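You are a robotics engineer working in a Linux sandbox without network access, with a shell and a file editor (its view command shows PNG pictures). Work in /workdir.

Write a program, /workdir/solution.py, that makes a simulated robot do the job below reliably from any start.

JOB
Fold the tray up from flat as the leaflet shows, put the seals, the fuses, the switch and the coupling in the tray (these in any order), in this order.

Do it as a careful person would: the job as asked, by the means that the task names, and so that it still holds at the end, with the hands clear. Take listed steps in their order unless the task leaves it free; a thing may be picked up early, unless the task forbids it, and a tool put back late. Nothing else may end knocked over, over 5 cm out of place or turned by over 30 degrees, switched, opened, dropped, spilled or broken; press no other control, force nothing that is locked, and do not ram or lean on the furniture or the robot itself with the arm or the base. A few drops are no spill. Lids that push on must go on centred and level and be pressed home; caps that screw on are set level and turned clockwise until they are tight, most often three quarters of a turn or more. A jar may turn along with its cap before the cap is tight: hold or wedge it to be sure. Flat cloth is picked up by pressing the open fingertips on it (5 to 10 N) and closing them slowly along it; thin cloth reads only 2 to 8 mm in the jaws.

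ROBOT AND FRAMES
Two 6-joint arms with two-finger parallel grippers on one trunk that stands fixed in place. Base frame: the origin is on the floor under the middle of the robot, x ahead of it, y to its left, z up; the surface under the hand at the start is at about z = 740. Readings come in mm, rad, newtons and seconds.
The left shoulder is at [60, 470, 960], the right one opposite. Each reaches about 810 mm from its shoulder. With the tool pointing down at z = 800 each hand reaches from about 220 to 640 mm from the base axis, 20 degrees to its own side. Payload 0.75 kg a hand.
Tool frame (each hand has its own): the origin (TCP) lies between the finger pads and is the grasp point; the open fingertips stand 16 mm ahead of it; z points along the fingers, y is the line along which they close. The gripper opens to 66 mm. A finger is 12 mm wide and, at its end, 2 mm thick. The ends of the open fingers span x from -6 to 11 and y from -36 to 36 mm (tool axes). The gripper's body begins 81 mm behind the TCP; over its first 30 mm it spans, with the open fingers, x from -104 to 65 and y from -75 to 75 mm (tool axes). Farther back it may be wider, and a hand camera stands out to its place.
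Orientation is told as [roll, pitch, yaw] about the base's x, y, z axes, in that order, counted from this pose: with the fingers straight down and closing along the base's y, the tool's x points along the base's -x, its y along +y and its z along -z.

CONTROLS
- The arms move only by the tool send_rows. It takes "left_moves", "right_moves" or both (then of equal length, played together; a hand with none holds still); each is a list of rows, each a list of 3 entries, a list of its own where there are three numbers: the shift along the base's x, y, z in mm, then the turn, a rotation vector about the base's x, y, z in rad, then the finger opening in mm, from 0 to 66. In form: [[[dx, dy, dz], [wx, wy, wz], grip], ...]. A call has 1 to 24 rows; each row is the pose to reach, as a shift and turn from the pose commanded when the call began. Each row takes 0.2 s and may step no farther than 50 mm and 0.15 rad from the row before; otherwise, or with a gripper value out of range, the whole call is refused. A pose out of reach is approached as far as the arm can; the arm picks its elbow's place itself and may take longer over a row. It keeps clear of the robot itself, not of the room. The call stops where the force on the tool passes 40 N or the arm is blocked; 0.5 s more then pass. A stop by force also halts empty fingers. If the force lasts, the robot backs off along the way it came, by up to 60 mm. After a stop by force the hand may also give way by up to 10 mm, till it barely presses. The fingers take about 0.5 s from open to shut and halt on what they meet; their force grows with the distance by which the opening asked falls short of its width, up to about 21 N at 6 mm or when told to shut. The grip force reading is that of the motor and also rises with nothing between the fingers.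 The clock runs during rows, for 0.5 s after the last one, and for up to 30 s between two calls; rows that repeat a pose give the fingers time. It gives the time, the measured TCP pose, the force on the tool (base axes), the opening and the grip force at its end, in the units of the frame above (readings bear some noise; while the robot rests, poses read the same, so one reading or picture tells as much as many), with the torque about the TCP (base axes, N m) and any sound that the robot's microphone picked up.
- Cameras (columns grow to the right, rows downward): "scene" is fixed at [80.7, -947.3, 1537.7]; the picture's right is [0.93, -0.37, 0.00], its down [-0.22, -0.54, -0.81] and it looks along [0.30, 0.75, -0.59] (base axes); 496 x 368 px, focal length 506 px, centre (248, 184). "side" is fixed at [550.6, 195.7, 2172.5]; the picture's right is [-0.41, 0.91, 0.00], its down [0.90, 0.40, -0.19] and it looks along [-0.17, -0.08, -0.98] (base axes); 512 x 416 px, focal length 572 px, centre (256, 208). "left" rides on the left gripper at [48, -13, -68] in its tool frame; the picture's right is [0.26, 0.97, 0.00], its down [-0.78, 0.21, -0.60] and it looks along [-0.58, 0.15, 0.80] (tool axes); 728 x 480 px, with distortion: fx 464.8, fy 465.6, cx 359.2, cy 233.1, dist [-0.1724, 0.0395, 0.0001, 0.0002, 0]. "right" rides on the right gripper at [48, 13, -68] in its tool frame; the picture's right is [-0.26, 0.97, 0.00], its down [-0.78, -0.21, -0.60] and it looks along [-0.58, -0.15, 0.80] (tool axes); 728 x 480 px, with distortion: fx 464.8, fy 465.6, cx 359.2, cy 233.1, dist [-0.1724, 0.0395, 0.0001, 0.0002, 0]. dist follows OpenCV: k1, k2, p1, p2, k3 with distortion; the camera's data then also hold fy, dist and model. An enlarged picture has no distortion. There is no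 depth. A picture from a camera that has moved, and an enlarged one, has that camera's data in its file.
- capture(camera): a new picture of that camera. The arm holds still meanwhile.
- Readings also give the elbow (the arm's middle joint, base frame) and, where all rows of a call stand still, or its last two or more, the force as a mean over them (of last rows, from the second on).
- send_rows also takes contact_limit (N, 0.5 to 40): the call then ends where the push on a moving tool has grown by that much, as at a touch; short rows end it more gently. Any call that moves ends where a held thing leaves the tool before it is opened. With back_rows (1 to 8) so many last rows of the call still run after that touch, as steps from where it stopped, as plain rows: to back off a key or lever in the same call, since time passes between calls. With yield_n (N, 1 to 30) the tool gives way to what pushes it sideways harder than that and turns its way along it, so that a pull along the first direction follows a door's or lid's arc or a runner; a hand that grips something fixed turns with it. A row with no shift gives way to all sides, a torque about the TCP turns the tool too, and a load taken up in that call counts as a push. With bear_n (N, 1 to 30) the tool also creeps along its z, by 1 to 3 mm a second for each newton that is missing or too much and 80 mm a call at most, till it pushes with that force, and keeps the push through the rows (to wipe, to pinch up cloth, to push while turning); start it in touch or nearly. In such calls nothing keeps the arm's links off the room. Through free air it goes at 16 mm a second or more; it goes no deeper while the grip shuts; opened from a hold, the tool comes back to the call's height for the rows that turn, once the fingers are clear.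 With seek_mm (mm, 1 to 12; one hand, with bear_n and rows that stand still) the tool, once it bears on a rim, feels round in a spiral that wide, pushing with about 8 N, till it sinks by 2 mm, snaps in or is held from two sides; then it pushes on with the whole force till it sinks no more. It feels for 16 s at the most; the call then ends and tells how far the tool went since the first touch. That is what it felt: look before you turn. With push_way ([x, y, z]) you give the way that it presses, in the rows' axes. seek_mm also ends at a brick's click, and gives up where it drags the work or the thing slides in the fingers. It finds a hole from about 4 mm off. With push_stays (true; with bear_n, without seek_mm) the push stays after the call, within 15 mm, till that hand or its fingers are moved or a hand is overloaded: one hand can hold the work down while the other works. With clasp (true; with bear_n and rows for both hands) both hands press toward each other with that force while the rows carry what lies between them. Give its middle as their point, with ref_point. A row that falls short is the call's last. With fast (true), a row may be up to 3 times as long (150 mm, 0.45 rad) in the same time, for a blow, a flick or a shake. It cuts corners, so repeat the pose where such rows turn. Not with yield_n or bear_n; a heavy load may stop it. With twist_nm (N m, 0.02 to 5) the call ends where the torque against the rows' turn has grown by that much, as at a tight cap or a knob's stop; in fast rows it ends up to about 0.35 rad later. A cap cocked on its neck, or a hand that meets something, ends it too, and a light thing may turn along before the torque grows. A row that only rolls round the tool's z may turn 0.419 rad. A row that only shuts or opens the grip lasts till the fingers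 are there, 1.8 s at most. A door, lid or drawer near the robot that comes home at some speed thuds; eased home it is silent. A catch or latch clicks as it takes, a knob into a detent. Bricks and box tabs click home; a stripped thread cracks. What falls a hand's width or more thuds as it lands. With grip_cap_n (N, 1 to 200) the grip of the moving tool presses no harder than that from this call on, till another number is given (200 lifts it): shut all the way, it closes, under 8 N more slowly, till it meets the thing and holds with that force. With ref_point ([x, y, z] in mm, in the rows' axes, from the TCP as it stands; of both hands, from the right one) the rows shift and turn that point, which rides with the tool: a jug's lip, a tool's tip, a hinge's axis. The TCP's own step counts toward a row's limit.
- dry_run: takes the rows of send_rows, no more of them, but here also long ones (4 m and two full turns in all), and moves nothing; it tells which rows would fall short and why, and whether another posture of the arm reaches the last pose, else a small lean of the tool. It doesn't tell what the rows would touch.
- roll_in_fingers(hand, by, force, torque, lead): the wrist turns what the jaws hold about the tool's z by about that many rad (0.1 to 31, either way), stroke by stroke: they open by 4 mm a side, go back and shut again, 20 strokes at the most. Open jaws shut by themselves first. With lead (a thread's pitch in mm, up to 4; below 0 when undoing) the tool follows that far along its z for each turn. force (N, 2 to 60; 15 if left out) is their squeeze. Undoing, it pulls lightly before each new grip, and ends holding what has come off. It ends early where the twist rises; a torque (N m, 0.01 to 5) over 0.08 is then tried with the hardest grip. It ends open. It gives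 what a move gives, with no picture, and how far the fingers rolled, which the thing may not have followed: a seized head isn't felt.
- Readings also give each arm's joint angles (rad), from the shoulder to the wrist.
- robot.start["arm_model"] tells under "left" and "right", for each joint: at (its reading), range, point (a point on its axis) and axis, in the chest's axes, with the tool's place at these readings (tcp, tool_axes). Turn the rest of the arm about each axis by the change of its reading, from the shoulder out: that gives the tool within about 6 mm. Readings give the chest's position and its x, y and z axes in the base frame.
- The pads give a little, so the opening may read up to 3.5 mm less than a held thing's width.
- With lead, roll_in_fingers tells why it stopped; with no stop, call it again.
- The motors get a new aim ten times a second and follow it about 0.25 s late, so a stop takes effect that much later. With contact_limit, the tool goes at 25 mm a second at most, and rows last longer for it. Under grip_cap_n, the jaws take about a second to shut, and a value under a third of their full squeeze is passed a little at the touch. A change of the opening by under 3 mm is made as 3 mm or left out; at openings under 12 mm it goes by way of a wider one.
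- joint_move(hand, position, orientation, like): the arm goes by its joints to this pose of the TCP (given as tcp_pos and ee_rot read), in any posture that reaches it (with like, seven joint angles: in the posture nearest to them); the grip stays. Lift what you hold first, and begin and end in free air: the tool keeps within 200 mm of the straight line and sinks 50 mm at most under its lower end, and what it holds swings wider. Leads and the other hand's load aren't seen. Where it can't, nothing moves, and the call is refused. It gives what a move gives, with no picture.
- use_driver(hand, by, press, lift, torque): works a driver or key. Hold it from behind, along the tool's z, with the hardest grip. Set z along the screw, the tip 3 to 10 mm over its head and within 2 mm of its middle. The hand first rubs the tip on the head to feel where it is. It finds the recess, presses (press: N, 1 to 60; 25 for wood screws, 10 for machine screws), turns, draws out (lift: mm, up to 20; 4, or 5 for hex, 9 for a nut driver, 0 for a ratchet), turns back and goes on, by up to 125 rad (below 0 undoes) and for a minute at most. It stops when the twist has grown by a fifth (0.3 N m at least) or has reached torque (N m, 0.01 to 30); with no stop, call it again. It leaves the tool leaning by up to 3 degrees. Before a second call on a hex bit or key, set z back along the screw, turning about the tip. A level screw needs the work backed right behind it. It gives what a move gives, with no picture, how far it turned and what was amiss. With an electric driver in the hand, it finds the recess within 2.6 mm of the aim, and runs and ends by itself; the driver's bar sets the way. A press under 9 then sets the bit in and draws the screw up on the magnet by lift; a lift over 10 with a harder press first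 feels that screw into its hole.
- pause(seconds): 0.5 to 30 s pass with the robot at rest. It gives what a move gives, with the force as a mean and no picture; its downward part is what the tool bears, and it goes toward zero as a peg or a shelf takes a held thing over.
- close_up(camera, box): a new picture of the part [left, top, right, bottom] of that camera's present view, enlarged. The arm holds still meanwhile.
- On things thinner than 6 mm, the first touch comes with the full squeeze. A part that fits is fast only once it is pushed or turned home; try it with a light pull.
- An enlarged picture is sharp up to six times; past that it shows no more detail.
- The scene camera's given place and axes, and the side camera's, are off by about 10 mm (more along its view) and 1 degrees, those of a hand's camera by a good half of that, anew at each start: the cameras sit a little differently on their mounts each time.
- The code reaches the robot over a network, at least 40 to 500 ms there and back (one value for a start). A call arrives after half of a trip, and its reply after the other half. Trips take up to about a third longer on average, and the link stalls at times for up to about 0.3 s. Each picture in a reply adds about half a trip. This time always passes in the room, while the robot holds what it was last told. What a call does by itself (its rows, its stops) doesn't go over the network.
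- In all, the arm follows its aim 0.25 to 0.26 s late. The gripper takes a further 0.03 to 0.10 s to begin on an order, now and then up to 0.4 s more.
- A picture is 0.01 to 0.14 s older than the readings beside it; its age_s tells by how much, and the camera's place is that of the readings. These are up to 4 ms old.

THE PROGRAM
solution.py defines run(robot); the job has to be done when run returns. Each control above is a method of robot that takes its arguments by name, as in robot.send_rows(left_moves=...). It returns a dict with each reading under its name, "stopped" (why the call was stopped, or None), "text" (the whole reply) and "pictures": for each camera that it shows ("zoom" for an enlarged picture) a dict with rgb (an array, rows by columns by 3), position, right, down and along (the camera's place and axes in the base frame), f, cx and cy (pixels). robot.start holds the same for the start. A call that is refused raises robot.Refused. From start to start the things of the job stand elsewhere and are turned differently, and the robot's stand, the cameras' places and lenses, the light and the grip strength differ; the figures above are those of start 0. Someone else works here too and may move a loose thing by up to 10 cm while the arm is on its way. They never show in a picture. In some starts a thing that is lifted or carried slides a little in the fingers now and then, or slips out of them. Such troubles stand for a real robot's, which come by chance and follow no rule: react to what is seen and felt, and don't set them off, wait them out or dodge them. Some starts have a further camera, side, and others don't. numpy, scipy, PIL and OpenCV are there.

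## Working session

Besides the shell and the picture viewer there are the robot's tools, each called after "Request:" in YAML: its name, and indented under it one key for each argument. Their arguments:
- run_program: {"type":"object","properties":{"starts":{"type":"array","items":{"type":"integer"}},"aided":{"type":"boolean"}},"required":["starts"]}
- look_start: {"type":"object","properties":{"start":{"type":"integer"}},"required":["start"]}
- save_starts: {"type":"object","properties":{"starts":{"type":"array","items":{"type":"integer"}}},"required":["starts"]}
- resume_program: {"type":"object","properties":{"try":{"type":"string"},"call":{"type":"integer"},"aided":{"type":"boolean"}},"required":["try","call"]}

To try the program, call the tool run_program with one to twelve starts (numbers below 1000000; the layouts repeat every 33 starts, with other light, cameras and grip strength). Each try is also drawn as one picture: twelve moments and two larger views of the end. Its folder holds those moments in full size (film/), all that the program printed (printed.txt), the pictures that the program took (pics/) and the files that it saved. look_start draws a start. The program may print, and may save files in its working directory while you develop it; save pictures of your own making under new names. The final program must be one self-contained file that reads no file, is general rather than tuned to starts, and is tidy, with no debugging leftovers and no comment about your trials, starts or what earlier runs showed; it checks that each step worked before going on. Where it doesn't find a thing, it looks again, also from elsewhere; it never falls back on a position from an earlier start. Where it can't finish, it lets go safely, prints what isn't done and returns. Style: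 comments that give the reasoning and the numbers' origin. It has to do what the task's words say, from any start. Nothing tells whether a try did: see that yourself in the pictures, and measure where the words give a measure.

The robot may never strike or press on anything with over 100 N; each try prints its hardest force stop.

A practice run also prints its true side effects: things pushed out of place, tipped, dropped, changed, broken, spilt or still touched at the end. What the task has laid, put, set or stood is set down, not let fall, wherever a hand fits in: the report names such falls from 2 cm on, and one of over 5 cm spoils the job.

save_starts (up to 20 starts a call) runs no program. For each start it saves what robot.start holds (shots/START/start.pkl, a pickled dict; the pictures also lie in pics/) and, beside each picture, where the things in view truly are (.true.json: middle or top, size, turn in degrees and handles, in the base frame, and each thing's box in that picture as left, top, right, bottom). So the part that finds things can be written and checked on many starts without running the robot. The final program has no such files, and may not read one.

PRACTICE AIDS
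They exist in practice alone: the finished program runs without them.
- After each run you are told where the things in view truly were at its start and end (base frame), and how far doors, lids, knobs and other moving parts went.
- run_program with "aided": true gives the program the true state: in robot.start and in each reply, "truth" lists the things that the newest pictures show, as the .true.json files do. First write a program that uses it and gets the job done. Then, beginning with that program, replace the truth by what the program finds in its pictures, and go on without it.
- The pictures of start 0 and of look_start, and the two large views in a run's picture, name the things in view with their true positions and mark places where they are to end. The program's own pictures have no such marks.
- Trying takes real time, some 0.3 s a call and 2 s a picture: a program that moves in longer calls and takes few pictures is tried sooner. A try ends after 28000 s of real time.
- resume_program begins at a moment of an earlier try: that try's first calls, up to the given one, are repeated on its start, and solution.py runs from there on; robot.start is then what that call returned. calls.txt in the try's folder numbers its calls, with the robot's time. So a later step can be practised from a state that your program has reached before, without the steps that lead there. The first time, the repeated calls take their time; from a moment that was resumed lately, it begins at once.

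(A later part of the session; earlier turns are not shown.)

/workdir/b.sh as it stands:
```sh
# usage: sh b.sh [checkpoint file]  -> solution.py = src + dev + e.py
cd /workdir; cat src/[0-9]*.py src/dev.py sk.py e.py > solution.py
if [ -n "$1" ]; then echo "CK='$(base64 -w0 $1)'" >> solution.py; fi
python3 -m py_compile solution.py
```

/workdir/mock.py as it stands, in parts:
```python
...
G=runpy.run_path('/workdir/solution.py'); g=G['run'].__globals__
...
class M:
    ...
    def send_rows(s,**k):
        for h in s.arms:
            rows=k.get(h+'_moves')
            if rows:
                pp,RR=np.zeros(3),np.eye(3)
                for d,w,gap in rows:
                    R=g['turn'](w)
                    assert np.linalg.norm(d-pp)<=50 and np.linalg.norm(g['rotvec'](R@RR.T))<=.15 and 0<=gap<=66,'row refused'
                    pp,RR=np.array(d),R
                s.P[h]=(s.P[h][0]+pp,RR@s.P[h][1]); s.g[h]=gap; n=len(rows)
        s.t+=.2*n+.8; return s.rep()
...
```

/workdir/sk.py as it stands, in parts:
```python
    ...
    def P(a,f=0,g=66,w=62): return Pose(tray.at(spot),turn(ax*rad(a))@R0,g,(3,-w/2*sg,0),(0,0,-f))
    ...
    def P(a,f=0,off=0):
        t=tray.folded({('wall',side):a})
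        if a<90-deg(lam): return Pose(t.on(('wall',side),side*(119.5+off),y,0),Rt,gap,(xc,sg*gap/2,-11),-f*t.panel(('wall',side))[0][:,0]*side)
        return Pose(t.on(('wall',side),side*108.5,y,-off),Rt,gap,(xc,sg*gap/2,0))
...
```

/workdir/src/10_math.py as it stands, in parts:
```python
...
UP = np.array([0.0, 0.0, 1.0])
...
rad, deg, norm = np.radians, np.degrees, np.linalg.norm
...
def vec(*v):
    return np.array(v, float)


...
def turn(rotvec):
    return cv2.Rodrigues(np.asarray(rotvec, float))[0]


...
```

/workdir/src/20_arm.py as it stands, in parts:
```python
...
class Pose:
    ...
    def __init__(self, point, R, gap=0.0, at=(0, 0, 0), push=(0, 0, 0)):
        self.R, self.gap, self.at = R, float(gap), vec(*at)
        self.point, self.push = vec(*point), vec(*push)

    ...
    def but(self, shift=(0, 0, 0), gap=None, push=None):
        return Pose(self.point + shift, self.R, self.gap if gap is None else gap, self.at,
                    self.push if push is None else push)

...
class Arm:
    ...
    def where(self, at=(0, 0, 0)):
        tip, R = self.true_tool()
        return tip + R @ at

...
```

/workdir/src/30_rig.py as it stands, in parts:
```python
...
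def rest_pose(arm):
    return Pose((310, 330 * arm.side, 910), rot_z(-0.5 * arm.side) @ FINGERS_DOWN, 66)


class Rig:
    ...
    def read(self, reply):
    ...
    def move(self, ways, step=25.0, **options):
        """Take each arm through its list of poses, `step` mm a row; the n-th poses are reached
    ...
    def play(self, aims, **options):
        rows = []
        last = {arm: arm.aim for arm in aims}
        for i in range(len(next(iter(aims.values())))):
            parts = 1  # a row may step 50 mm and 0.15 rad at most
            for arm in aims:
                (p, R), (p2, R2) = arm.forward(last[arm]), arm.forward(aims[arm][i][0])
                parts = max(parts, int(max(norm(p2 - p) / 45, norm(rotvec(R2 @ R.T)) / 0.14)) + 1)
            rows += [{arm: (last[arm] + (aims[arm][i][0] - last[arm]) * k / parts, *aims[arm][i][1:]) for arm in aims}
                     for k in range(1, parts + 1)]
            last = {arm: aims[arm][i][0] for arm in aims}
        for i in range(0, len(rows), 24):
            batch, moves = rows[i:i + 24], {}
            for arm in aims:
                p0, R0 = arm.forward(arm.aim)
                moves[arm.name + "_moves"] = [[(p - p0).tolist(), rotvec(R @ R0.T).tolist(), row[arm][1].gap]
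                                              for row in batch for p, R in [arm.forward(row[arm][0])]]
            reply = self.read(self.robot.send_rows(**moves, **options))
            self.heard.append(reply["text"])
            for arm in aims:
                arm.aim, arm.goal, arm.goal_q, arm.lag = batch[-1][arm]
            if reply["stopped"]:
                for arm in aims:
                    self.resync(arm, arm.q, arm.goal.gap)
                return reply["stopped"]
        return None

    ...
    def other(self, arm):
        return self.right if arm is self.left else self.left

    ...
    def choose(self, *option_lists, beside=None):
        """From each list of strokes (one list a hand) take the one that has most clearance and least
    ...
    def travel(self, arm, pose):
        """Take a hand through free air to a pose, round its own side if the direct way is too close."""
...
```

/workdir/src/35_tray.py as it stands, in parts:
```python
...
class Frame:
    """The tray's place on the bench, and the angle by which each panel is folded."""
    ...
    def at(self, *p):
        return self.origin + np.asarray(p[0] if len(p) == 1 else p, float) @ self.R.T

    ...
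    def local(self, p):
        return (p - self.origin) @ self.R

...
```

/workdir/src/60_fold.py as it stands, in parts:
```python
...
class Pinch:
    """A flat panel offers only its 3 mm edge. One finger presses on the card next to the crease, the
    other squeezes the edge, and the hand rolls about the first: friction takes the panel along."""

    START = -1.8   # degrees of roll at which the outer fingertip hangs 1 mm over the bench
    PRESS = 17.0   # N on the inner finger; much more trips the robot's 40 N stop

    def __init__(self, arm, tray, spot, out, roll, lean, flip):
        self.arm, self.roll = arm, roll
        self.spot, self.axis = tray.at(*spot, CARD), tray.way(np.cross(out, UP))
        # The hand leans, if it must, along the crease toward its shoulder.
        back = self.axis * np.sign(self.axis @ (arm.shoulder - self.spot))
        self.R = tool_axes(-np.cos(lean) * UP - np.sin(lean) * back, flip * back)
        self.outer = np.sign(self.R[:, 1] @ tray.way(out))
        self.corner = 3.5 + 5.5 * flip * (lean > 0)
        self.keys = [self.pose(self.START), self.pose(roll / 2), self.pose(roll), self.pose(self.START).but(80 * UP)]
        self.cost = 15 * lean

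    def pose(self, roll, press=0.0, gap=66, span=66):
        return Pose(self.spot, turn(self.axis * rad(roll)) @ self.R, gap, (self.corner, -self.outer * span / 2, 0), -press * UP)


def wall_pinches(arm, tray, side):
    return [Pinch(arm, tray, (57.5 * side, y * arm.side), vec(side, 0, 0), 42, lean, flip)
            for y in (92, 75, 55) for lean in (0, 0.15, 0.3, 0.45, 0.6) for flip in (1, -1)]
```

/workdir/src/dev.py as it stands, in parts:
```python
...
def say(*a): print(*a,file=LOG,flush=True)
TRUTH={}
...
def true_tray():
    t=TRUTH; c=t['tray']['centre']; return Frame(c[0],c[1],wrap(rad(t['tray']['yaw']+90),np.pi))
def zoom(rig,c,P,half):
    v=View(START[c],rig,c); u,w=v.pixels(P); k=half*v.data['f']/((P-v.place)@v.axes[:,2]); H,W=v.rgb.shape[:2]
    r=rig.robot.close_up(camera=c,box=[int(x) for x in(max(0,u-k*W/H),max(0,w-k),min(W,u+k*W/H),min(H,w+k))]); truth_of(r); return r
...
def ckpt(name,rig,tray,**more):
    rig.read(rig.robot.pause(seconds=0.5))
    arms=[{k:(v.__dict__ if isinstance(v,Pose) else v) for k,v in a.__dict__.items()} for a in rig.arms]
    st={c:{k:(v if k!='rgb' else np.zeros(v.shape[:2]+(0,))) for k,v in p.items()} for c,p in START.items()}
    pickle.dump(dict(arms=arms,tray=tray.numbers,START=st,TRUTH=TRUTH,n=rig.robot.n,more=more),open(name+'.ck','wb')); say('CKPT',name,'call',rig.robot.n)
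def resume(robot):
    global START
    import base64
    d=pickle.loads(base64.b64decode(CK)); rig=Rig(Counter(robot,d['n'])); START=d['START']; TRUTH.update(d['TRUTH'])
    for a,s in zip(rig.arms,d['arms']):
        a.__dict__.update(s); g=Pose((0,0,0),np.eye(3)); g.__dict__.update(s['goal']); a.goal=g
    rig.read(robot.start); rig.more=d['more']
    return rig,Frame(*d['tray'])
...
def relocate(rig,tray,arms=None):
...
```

```bash
cd /workdir
python3 - <<'E'
s=open('src/60_fold.py').read()
s=s.replace("START = -1.8   # degrees of roll at which the outer fingertip hangs 1 mm over the bench","START = -2.3   # degrees of roll at which the outer fingertip all but touches the bench")
s=s.replace("57.5 * side","59 * side")
open('src/60_fold.py','w').write(s)
E
cat >> sk.py <<'E'
def ratchet(rig,p,tray,name,stages,tries=3):
    arm=p.arm; P=p.pose; S=p.START
    def st(t,pic=False):
        i,o=tray.local(arm.where((p.corner,-p.outer*arm.gap/2,0))),tray.local(arm.where((p.corner,p.outer*arm.gap/2,0)))
        if pic: TRUTH[name]['now']=-99; zoom(rig,'side',tray.at(0,0,0),260)
        say(t,'in %s out %s gap %.1f N %.1f'%(i,o,arm.gap,rig.reply[arm.name+'_finger_force']),(TRUTH[name]['now'],TRUTH['tray']['centre'],TRUTH['tray']['yaw']) if pic else '')
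    say('pinch',name,arm.name,'lean',p.cost/15,tray.local(p.spot))
    rig.travel(arm,P(S).but(70*UP)); rig.move({arm:P(S).but(8*UP)}); rig.move({arm:[P(S),P(S,17)]},3); st('down')
    k=0; fails=0
    while True:
        N,a=stages[k]
        rig.move({arm:[P(S,17,0,63)]*6},grip_cap_n=4); g=arm.gap; st(' shut')
        rig.move({arm:[P(S,17,g-7,g)]},grip_cap_n=N)
        rig.move({arm:[P(x,17,g-7,g) for x in np.linspace(S,a,4)[1:]]},6); ok=arm.gap>g-5; st(' roll %d %s'%(a,ok),True)
        if ok: k+=1
        else: fails+=1; k=0
        if k==len(stages) or fails==tries: break
        rig.move({arm:[P(a,17,66)]*2+[P(S,17,66)]},8); st(' back',True)
    g=arm.gap
    rig.move({arm:[P(a,0,g,g),P(a,0,g,g).but(3*UP)]},8); rig.move({arm:[P(a,0,66).but(3*UP)]*2+[P(S,0,66).but(4*UP)]},10); rig.move({arm:arm.goal.but(70*UP)}); st('let go',True)
E
cat > e.py <<'E'
def run(robot):
    rig,tray=resume(robot); L,R=rig.arms; tray0=tray; t0=true_tray()
    for side,arm in((1,L),(-1,R)):
        tray=Frame(*tray0.numbers+true_tray().numbers-t0.numbers)
        sc,(p,)=rig.choose(wall_pinches(arm,tray,side)[10:],beside=rig.other(arm))
        ratchet(rig,p,tray,'tray back wall' if side>0 else 'tray front wall',((4,2),(9,13),(10,42)))
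        rig.travel(arm,rest_pose(arm))
    tray=relocate(rig,Frame(*tray0.numbers+true_tray().numbers-t0.numbers)); ckpt('pinched',rig,tray)
E
sh b.sh runs/020_start1/cal.ck; python3 mock.py 1 2>&1 | tail -3
```

```text
    assert np.linalg.norm(d-pp)<=50 and np.linalg.norm(g['rotvec'](R@RR.T))<=.15 and 0<=gap<=66,'row refused'
           ^^^^^^^^^^^^^^^^^^^^^^^^^^^^^^^^^^^^^^^^^^^^^^^^^^^^^^^^^^^^^^^^^^^^^^^^^^^^^^^^^^^^
AssertionError: row refused
```

```bash
cd /workdir; sed -i 's/rotvec(R @ R0.T).tolist(), row\[arm\]\[1\].gap\]/rotvec(R @ R0.T).tolist(), row[arm][1].gap]/; s/self.R, self.gap, self.at = R, float(gap), vec(\*at)/self.R, self.gap, self.at = R, float(np.clip(gap, 0, 66)), vec(*at)/' src/20_arm.py; sed -i 's/s.g\[h\]=gap; n=len(rows)/s.g[h]=58 if k.get("grip_cap_n",99)<11 else gap; n=len(rows)/' mock.py;  sh b.sh runs/020_start1/cal.ck; python3 mock.py 1 2>&1 | tail -3
```

```text
mock ok: calls 56 t 72
```

Request:
resume_program:
  try: "020_start1"
  call: 25
  aided: true

```text
start 1: the program ran to its end; ended at 220 s after 105 calls; force stops 0; side effects: none; picture: runs/027_start1/film.png
truly, at the start (base frame, mm): tray middle [364.0, 57.0, 741.0], turned -104.0 degrees; seals middle [418.0, 363.0, 751.0], turned 13.0 degrees; tray inside top [368.0, 56.0, 743.0], turned -104.0 degrees; fuses middle [250.0, -288.0, 750.0], turned 38.0 degrees; switch middle [518.0, 319.0, 752.0], turned -18.0 degrees; coupling middle [505.0, -98.0, 755.0], turned 72.0 degrees; tray right outer wall middle [330.0, -74.0, 741.0], turned to 0.0 degrees (shut 90.0, open 0.0); tray right wall top middle [323.0, -103.0, 741.0], turned to 0.0 degrees (shut 90.0, open 0.0); tray right inner wall middle [316.0, -132.0, 741.0], turned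 to 0.0 degrees (shut 90.0, open 0.0); tray right back ear middle [420.0, -96.0, 741.0], turned to 0.0 degrees (shut 90.0, open 0.0); tray right front ear middle [242.0, -51.0, 741.0], turned to 0.0 degrees (shut 90.0, open 0.0); tray back wall middle [454.0, 34.0, 741.0], turned to 0.0 degrees (shut 90.0, open 0.0); tray left front ear middle [308.0, 210.0, 741.0], turned to 0.0 degrees (shut 90.0, open 0.0); tray front wall middle [273.0, 80.0, 741.0], turned to 0.0 degrees (shut 90.0, open 0.0); tray left wall top middle [404.0, 216.0, 741.0], turned to 0.0 degrees (shut 90.0, open 0.0); tray left outer wall middle [397.0, 187.0, 741.0], turned to 0.0 degrees (shut 90.0, open 0.0)
truly, at the end (base frame, mm): tray middle [370.0, 58.0, 741.0], turned -103.0 degrees; seals middle [418.0, 363.0, 751.0], turned 13.0 degrees; tray inside top [374.0, 58.0, 743.0], turned -103.0 degrees; fuses middle [250.0, -288.0, 750.0], turned 38.0 degrees; switch middle [518.0, 319.0, 752.0], turned -18.0 degrees; coupling middle [505.0, -98.0, 755.0], turned 72.0 degrees; tray right inner wall middle [326.0, -131.0, 742.0], turned to -0.0 degrees (shut 90.0, open 0.0); tray left inner wall middle [414.0, 248.0, 742.0], turned to -0.0 degrees (shut 90.0, open 0.0); tray right wall top middle [333.0, -102.0, 742.0], turned to -0.0 degrees (shut 90.0, open 0.0); tray left wall top middle [407.0, 219.0, 742.0], turned to -0.0 degrees (shut 90.0, open 0.0); tray left front ear middle [314.0, 209.0, 754.0], turned to 0.0 degrees (shut 90.0, open 0.0); tray right outer wall middle [340.0, -73.0, 742.0], turned to 0.0 degrees (shut 90.0, open 0.0); tray left outer wall middle [400.0, 190.0, 742.0], turned to 0.1 degrees (shut 90.0, open 0.0); tray right back ear middle [429.0, -93.0, 742.0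], turned to 0.0 degrees (shut 90.0, open 0.0); tray right front ear middle [254.0, -53.0, 755.0], turned to 0.1 degrees (shut 90.0, open 0.0); tray left back ear middle [490.0, 169.0, 742.0], turned to 0.0 degrees (shut 90.0, open 0.0)
truly, parts that move: tray right outer wall turns from 90 (shut) to 0 (open) degrees: 0 at the start, 0 to 0.1 on the way, 0 at the end; tray right wall top turns from 90 (shut) to 0 (open) degrees: 0 at the start, 0 to 0 on the way, -0 at the end; tray right inner wall turns from 90 (shut) to 0 (open) degrees: 0 at the start, 0 to 0 on the way, -0 at the end; tray right back ear turns from 90 (shut) to 0 (open) degrees: 0 at the start, 0 to 0 on the way, 0 at the end; tray right front ear turns from 90 (shut) to 0 (open) degrees: 0 at the start, 0 to 0.1 on the way, 0.1 at the end; tray back wall turns from 90 (shut) to 0 (open) degrees: 0 at the start, 0 to 5.6 on the way, 0 at the end; tray left front ear turns from 90 (shut) to 0 (open) degrees: 0 at the start, 0 to 0 on the way, 0 at the end; tray front wall turns from 90 (shut) to 0 (open) degrees: 0 at the start, 0 to 64 on the way, 30.9 at the end
```

```bash
cd /workdir; cat runs/027*/log.txt | cut -c1-170
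```

```text
pinch tray back wall left lean 0.0 [59. 75.  3.]
down in [58.2 74.5  3.9] out [123.5  74.3   1.1] gap 65.4 N 0.1 
 shut in [59.5 74.1  3.7] out [120.3  73.8   1. ] gap 60.8 N 3.5 
 roll 2 True in [59.4 74.4  3.7] out [120.   74.    5.8] gap 60.6 N 3.1 (3.9, [365.0, 56.0, 741.0], -104.0)
 back in [58.4 74.3  3.8] out [124.1  73.9   1.1] gap 65.8 N 0.4 (0.8, [364.0, 56.0, 742.0], -104.0)
 shut in [59.4 74.4  3.7] out [119.9  74.5   1.4] gap 60.6 N 5.1 
 roll 13 False in [59.6 74.3  3.8] out [111.2  74.4  15.6] gap 52.9 N 0.1 (0.0, [365.0, 56.0, 742.0], -104.0)
 back in [55.7 75.1  3.6] out [121.6  74.7   0.8] gap 66.0 N 0.2 (0.0, [363.0, 57.0, 742.0], -104.0)
 shut in [57.9 74.9  3.6] out [121.   74.7   0.8] gap 63.1 N 2.8 
 roll 2 True in [58.7 74.5  3.7] out [119.   74.1   5.4] gap 60.4 N 4.7 (4.6, [364.0, 56.0, 741.0], -104.0)
 back in [57.7 74.9  3.8] out [123.6  74.6   1.3] gap 66.0 N 0.1 (0.9, [364.0, 56.0, 742.0], -104.0)
 shut in [58.  74.5  3.8] out [118.5  74.2   1.3] gap 60.6 N 3.7 
 roll 13 False in [58.9 74.9  4. ] out [111.6  74.7  15.7] gap 54.0 N 0.0 (0.0, [365.0, 56.0, 742.0], -104.0)
 back in [58.3 74.9  3.8] out [122.   74.4   0.8] gap 63.8 N 0.1 (0.0, [363.0, 57.0, 741.0], -104.0)
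 shut in [61.1 74.8  3.6] out [119.1  74.5   1. ] gap 58.0 N 5.5 
 roll 2 True in [60.8 74.9  3.8] out [118.7  74.6   6.2] gap 57.9 N 5.2 (5.6, [365.0, 56.0, 741.0], -104.0)
 back in [59.2 74.9  3.7] out [124.4  74.6   0.9] gap 65.2 N 0.0 (0.8, [364.0, 56.0, 742.0], -103.0)
 shut in [61.  74.5  3.6] out [119.5  74.2   1.3] gap 58.6 N 2.7 
 roll 13 False in [60.5 75.1  4. ] out [111.3  75.1  15.5] gap 52.0 N 0.0 (0.0, [363.0, 56.0, 742.0], -103.0)
let go in [61.9 76.5 79.1] out [127.9  76.4  76.6] gap 66.0 N 0.0 (0.0, [362.0, 56.0, 741.0], -103.0)
pinch tray front wall right lean 0.0 [-59. -75.   3.]
down in [-59.1 -76.3   3.6] out [-125.   -76.4    1. ] gap 66.0 N 0.0 
 shut in [-59.3 -76.2   3.5] out [-118.   -76.1    1.1] gap 58.8 N 4.2 
 roll 2 True in [-59.1 -76.1   3.6] out [-117.7  -76.1    5.5] gap 58.6 N 3.6 (4.9, [363.0, 57.0, 742.0], -103.0)
 back in [-59.2 -76.2   3.6] out [-124.6  -75.9    1.3] gap 65.5 N 0.6 (0.7, [363.0, 57.0, 742.0], -103.0)
 shut in [-60.4 -76.2   3.5] out [-118.7  -76.1    1.4] gap 58.3 N 4.3 
 roll 13 False in [-60.4 -76.    3.6] out [-109.3  -75.9   14.7] gap 50.1 N 0.1 (0.0, [362.0, 57.0, 742.0], -103.0)
 back in [-60.4 -75.7   3.5] out [-126.3  -75.5    1.1] gap 66.0 N 0.1 (0.1, [362.0, 57.0, 742.0], -103.0)
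 shut in [-62.7 -75.8   3.6] out [-119.6  -76.     1.7] gap 56.9 N 5.4 
 roll 2 True in [-62.2 -75.9   3.6] out [-118.9  -76.     5.9] gap 56.7 N 4.9 (4.8, [362.0, 57.0, 742.0], -103.0)
 back in [-61.9 -75.8   3.6] out [-127.5  -75.7    1.3] gap 65.7 N 0.1 (0.7, [362.0, 57.0, 742.0], -103.0)
 shut in [-64.3 -75.8   3.6] out [-119.8  -75.7    1.4] gap 55.5 N 3.7 
 roll 13 True in [-63.8 -75.6   3.7] out [-117.2  -75.5   16.1] gap 54.8 N 7.4 (16.9, [362.0, 57.0, 741.0], -103.0)
 back in [-62.3 -76.1   3.4] out [-127.8  -76.2    1.4] gap 65.5 N 0.0 (1.3, [363.0, 57.0, 742.0], -103.0)
 shut in [-63.3 -76.1   3.4] out [-119.1  -76.2    1.4] gap 55.9 N 4.3 
 roll 42 False in [-67.1 -74.7   4.3] out [-104.7  -75.1   37.8] gap 50.4 N 4.4 (44.6, [363.0, 57.0, 741.0], -103.0)
 back in [-65.2 -74.7   3.2] out [-130.3  -74.6    1.4] gap 65.2 N 0.0 (18.1, [364.0, 57.0, 742.0], -103.0)
 shut in [-66.4 -75.1   3.2] out [-114.3  -75.3    1.5] gap 47.9 N 5.5 
 roll 2 True in [-66.1 -74.7   3.2] out [-113.8  -74.8    5. ] gap 47.7 N 4.7 (22.4, [363.0, 57.0, 742.0], -103.0)
 back in [-62.8 -73.9   3.4] out [-128.6  -74.2    1. ] gap 65.8 N 0.1 (19.3, [366.0, 57.0, 742.0], -103.0)
 shut in [-65.6 -75.4   3.4] out [-112.7  -75.5    1.7] gap 47.2 N 5.6 
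 roll 13 True in [-65.1 -74.9   3.3] out [-110.7  -75.2   13.9] gap 46.9 N 6.8 (34.6, [364.0, 57.0, 742.0], -103.0)
 back in [-61.9 -74.1   3.4] out [-127.4  -74.2    1.2] gap 65.5 N 0.0 (19.5, [367.0, 57.0, 742.0], -103.0)
 shut in [-63.6 -74.4   3.3] out [-110.7  -74.5    1.4] gap 47.1 N 10.1 
 roll 42 True in [-62.8 -73.8   4.4] out [-97.2 -73.9  34.7] gap 45.8 N 10.4 (64.0, [366.0, 58.0, 742.0], -103.0)
let go in [-60.7 -73.6  77. ] out [-126.5  -73.7   74.4] gap 65.8 N 0.1 (30.9, [370.0, 58.0, 741.0], -103.0)
relocated [381.5  60.7 -13. ] 1.75784638151226
CKPT pinched call 130
```

```bash
cd /workdir
cat > e.py <<'E'
def run(robot):
    rig,tray=resume(robot); L,R=rig.arms; tray0=tray; t0=true_tray(); arm=L; side=1; name='tray back wall'
    for variant in ('plain','dip','ratchet dip','dip rock','dip rock rock','dip rockneg','lean dip'):
        tray=Frame(*tray0.numbers+true_tray().numbers-t0.numbers)
        p=Pinch(arm,tray,(58,85),vec(1,0,0),42,.45*('lean' in variant),1); S=p.START
        def P(a,f=17,g=0,w=62,rock=0):
            q=p.pose(a,f,g,w); q.R=turn(q.R[:,1]*rad(rock))@q.R
            if rock:
                c=3.5+5.5*np.sign(q.R[2,0]*-1); q.point=q.point+p.R[:,0]*(c-3.5); q.at[0]=c
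            return q
        def st(t,pic=False):
            i,o=tray.local(arm.where((arm.goal.at[0],-p.outer*arm.gap/2,0))),tray.local(arm.where((arm.goal.at[0],p.outer*arm.gap/2,0)))
            if pic: TRUTH[name]['now']=-99; zoom(rig,'side',tray.at(0,0,0),260)
            say(t,'in %s out %s gap %.1f N %.1f'%(i,o,arm.gap,rig.reply[arm.name+'_finger_force']),(TRUTH[name]['now'],'tip-wall %.2f'%(o[2]-52.8*np.sin(rad(TRUTH[name]['now']))),TRUTH['tray']['centre']) if pic else '')
        say('==',variant)
        rig.travel(arm,P(S,0,66,66).but(50*UP)); rig.move({arm:P(S,0,66,66).but(8*UP)}); rig.move({arm:[P(S,0,66,66),P(S,17,66,66)]},3)
        for k in range(1+('ratchet' in variant)):
            if k: rig.move({arm:[P(3,17,66,66)]*2+[P(S,17,66,66)]},8)
            rig.move({arm:[P(S)]*6},grip_cap_n=5)
            if 'dip' in variant: rig.move({arm:[P(-3.3)]*2})
            st(' shut'); rig.move({arm:P(3)},6)
        st(' up',True); rock=0
        for word in variant.split():
            if 'rock' in word:
                new=-16 if rock>0 or word=='rockneg' else 16; rig.move({arm:[P(3,rock=r) for r in np.linspace(rock,new,9)[1:]]},8); rock=new; st(' rocked',True)
        g=arm.gap; G=[]
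        for N in (7,9,11,13,15,18):
            if arm.gap<g-4: break
            rig.move({arm:[arm.goal]*2},grip_cap_n=N); G.append('%d:%.1f/%.1f'%(N,arm.gap,rig.reply['left_finger_force']))
        say('  ',*G)
        h=arm.goal.but(gap=max(arm.gap,20),push=(0,0,0)); rig.move({arm:[h,h.but(4*UP)]},8); rig.move({arm:[h.but(4*UP,66)]*2+[h.but(50*UP,66)]}); zoom(rig,'side',tray.at(0,0,0),260)
E
sh b.sh runs/020_start1/cal.ck; python3 mock.py 1 2>&1 | tail -3
```

```text
mock ok: calls 130 t 172
```

Request:
resume_program:
  try: "020_start1"
  call: 25
  aided: true

```text
start 1: the program ran to its end; ended at 207 s after 114 calls; force stops 0; side effects: none; picture: runs/028_start1/film.png
truly, at the start (base frame, mm): tray middle [364.0, 57.0, 741.0], turned -104.0 degrees; seals middle [418.0, 363.0, 751.0], turned 13.0 degrees; tray inside top [368.0, 56.0, 743.0], turned -104.0 degrees; fuses middle [250.0, -288.0, 750.0], turned 38.0 degrees; switch middle [518.0, 319.0, 752.0], turned -18.0 degrees; coupling middle [505.0, -98.0, 755.0], turned 72.0 degrees; tray right outer wall middle [330.0, -74.0, 741.0], turned to 0.0 degrees (shut 90.0, open 0.0); tray right wall top middle [323.0, -103.0, 741.0], turned to 0.0 degrees (shut 90.0, open 0.0); tray right inner wall middle [316.0, -132.0, 741.0], turned to 0.0 degrees (shut 90.0, open 0.0); tray right back ear middle [420.0, -96.0, 741.0], turned to 0.0 degrees (shut 90.0, open 0.0); tray right front ear middle [242.0, -51.0, 741.0], turned to 0.0 degrees (shut 90.0, open 0.0); tray back wall middle [454.0, 34.0, 741.0], turned to 0.0 degrees (shut 90.0, open 0.0); tray left front ear middle [308.0, 210.0, 741.0], turned to 0.0 degrees (shut 90.0, open 0.0); tray front wall middle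 [273.0, 80.0, 741.0], turned to 0.0 degrees (shut 90.0, open 0.0); tray left wall top middle [404.0, 216.0, 741.0], turned to 0.0 degrees (shut 90.0, open 0.0); tray left outer wall middle [397.0, 187.0, 741.0], turned to 0.0 degrees (shut 90.0, open 0.0)
truly, at the end (base frame, mm): tray middle [379.0, 58.0, 741.0], turned -104.0 degrees; seals middle [418.0, 363.0, 751.0], turned 13.0 degrees; tray inside top [382.0, 57.0, 743.0], turned -104.0 degrees; fuses middle [250.0, -288.0, 750.0], turned 38.0 degrees; switch middle [518.0, 319.0, 752.0], turned -18.0 degrees; coupling middle [505.0, -98.0, 755.0], turned 72.0 degrees; tray left back ear middle [499.0, 167.0, 742.0], turned to 0.1 degrees (shut 90.0, open 0.0); tray back wall middle [469.0, 36.0, 742.0], turned to 0.0 degrees (shut 90.0, open 0.0); tray left outer wall middle [410.0, 189.0, 742.0], turned to 0.0 degrees (shut 90.0, open 0.0); tray left wall top middle [417.0, 218.0, 742.0], turned to -0.0 degrees (shut 90.0, open 0.0); tray left inner wall middle [424.0, 247.0, 742.0], turned to -0.0 degrees (shut 90.0, open 0.0); tray left front ear middle [321.0, 210.0, 742.0], turned to 0.0 degrees (shut 90.0, open 0.0); tray front wall middle [288.0, 80.0, 742.0], turned to 0.0 degrees (shut 90.0, open 0.0); leaflet middle [702.0, 46.0, 873.0], turned -75.0 degrees; tray right back ear middle [436.0, -94.0, 742.0], turned to 0.1 degrees (shut 90.0, open 0.0); tray right outer wall middle [347.0, -73.0, 742.0], turned to 0.0 degrees (shut 90.0, open 0.0)
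truly, parts that move: tray right outer wall turns from 90 (shut) to 0 (open) degrees: 0 at the start, 0 to 0.1 on the way, 0 at the end; tray right wall top turns from 90 (shut) to 0 (open) degrees: 0 at the start, 0 to 0 on the way, -0 at the end; tray right inner wall turns from 90 (shut) to 0 (open) degrees: 0 at the start, 0 to 0 on the way, -0 at the end; tray right back ear turns from 90 (shut) to 0 (open) degrees: 0 at the start, 0 to 0.1 on the way, 0.1 at the end; tray right front ear turns from 90 (shut) to 0 (open) degrees: 0 at the start, 0 to 0 on the way, 0 at the end; tray back wall turns from 90 (shut) to 0 (open) degrees: 0 at the start, 0 to 7.1 on the way, 0 at the end; tray left front ear turns from 90 (shut) to 0 (open) degrees: 0 at the start, 0 to 0 on the way, 0 at the end; tray front wall turns from 90 (shut) to 0 (open) degrees: 0 at the start, 0 to 0 on the way, 0 at the end
```

```bash
cd /workdir; cat runs/028*/log.txt | cut -c1-150
```

```text
== plain
 shut in [57.7 83.6  3.7] out [119.9  83.3   1.1] gap 62.2 N 5.5 
 up in [57.3 83.6  3.7] out [119.1  83.3   6.9] gap 61.9 N 4.4 (6.3, 'tip-wall 1.06', [364.0, 56.0, 741.0])
   7:61.9/4.7 9:61.8/8.0 11:61.6/10.9 13:61.6/11.0 15:43.6/2.2
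== dip
 shut in [66.  84.5  4. ] out [119.8  84.4   1.3] gap 53.9 N 8.5 
 up in [64.8 85.3  3.7] out [117.6  85.4   6.5] gap 52.9 N 3.1 (5.8, 'tip-wall 1.20', [364.0, 56.0, 742.0])
   7:52.6/7.6 9:52.6/7.8 11:52.6/11.3 13:52.6/11.0 15:52.5/13.8 18:32.4/1.1
== ratchet dip
 shut in [65.6 82.5  3.6] out [118.6  82.4   0.9] gap 53.1 N 6.3 
 shut in [63.5 83.5  3.5] out [113.6  83.4   0.8] gap 50.2 N 4.6 
 up in [63.4 83.6  3.7] out [113.5  83.5   6.2] gap 50.2 N 4.9 (5.1, 'tip-wall 1.53', [360.0, 57.0, 742.0])
   7:50.1/4.6 9:49.9/7.7 11:49.9/11.2 13:49.9/11.0 15:49.9/14.2 18:49.8/16.6
== dip rock
 shut in [63.8 84.2  3.6] out [119.9  84.    0.9] gap 56.2 N 9.2 
 up in [63.8 84.1  3.7] out [119.2  84.1   6.9] gap 55.5 N 4.3 (7.1, 'tip-wall 0.40', [358.0, 58.0, 741.0])
 rocked in [64.1 78.4  3.4] out [108.5  78.    5.2] gap 44.5 N 2.1 (0.4, 'tip-wall 4.83', [359.0, 57.0, 742.0])
   7:36.4/3.9
== dip rock rock
 shut in [66.7 85.3  3.6] out [118.1  85.3   1. ] gap 51.4 N 4.2 
 up in [66.3 85.   3.6] out [117.3  85.1   6.7] gap 51.1 N 2.7 (6.3, 'tip-wall 0.90', [363.0, 55.0, 742.0])
 rocked in [66.3 79.6  3.6] out [117.3  79.7   6.6] gap 51.1 N 3.3 (5.3, 'tip-wall 1.70', [363.0, 55.0, 742.0])
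 rocked in [73.9 89.4  3.4] out [92.7 89.2  4.2] gap 18.8 N 1.3 (0.0, 'tip-wall 4.25', [370.0, 54.0, 742.0])
   7:0.0/1.6
== dip rockneg
 shut in [59.7 83.7  3.8] out [118.8  83.6   1. ] gap 59.1 N 5.4 
 up in [59.6 83.7  3.8] out [118.1  83.5   7. ] gap 58.6 N 4.8 (6.6, 'tip-wall 0.94', [374.0, 56.0, 741.0])
 rocked in [59.3 89.5  3.4] out [117.8  89.7   6.9] gap 58.6 N 4.0 (6.1, 'tip-wall 1.24', [374.0, 56.0, 742.0])
   7:58.5/8.1 9:58.5/8.2 11:58.3/11.3 13:39.1/1.4
== lean dip
 shut in [63.5 84.8  3.8] out [118.8  84.    1.5] gap 55.4 N 4.6 
 up in [64.3 85.5  3.5] out [116.8  85.3   6.7] gap 52.6 N 5.9 (5.3, 'tip-wall 1.84', [377.0, 58.0, 742.0])
   7:52.6/6.2 9:52.5/8.1 11:49.2/9.8 13:28.5/1.2
```

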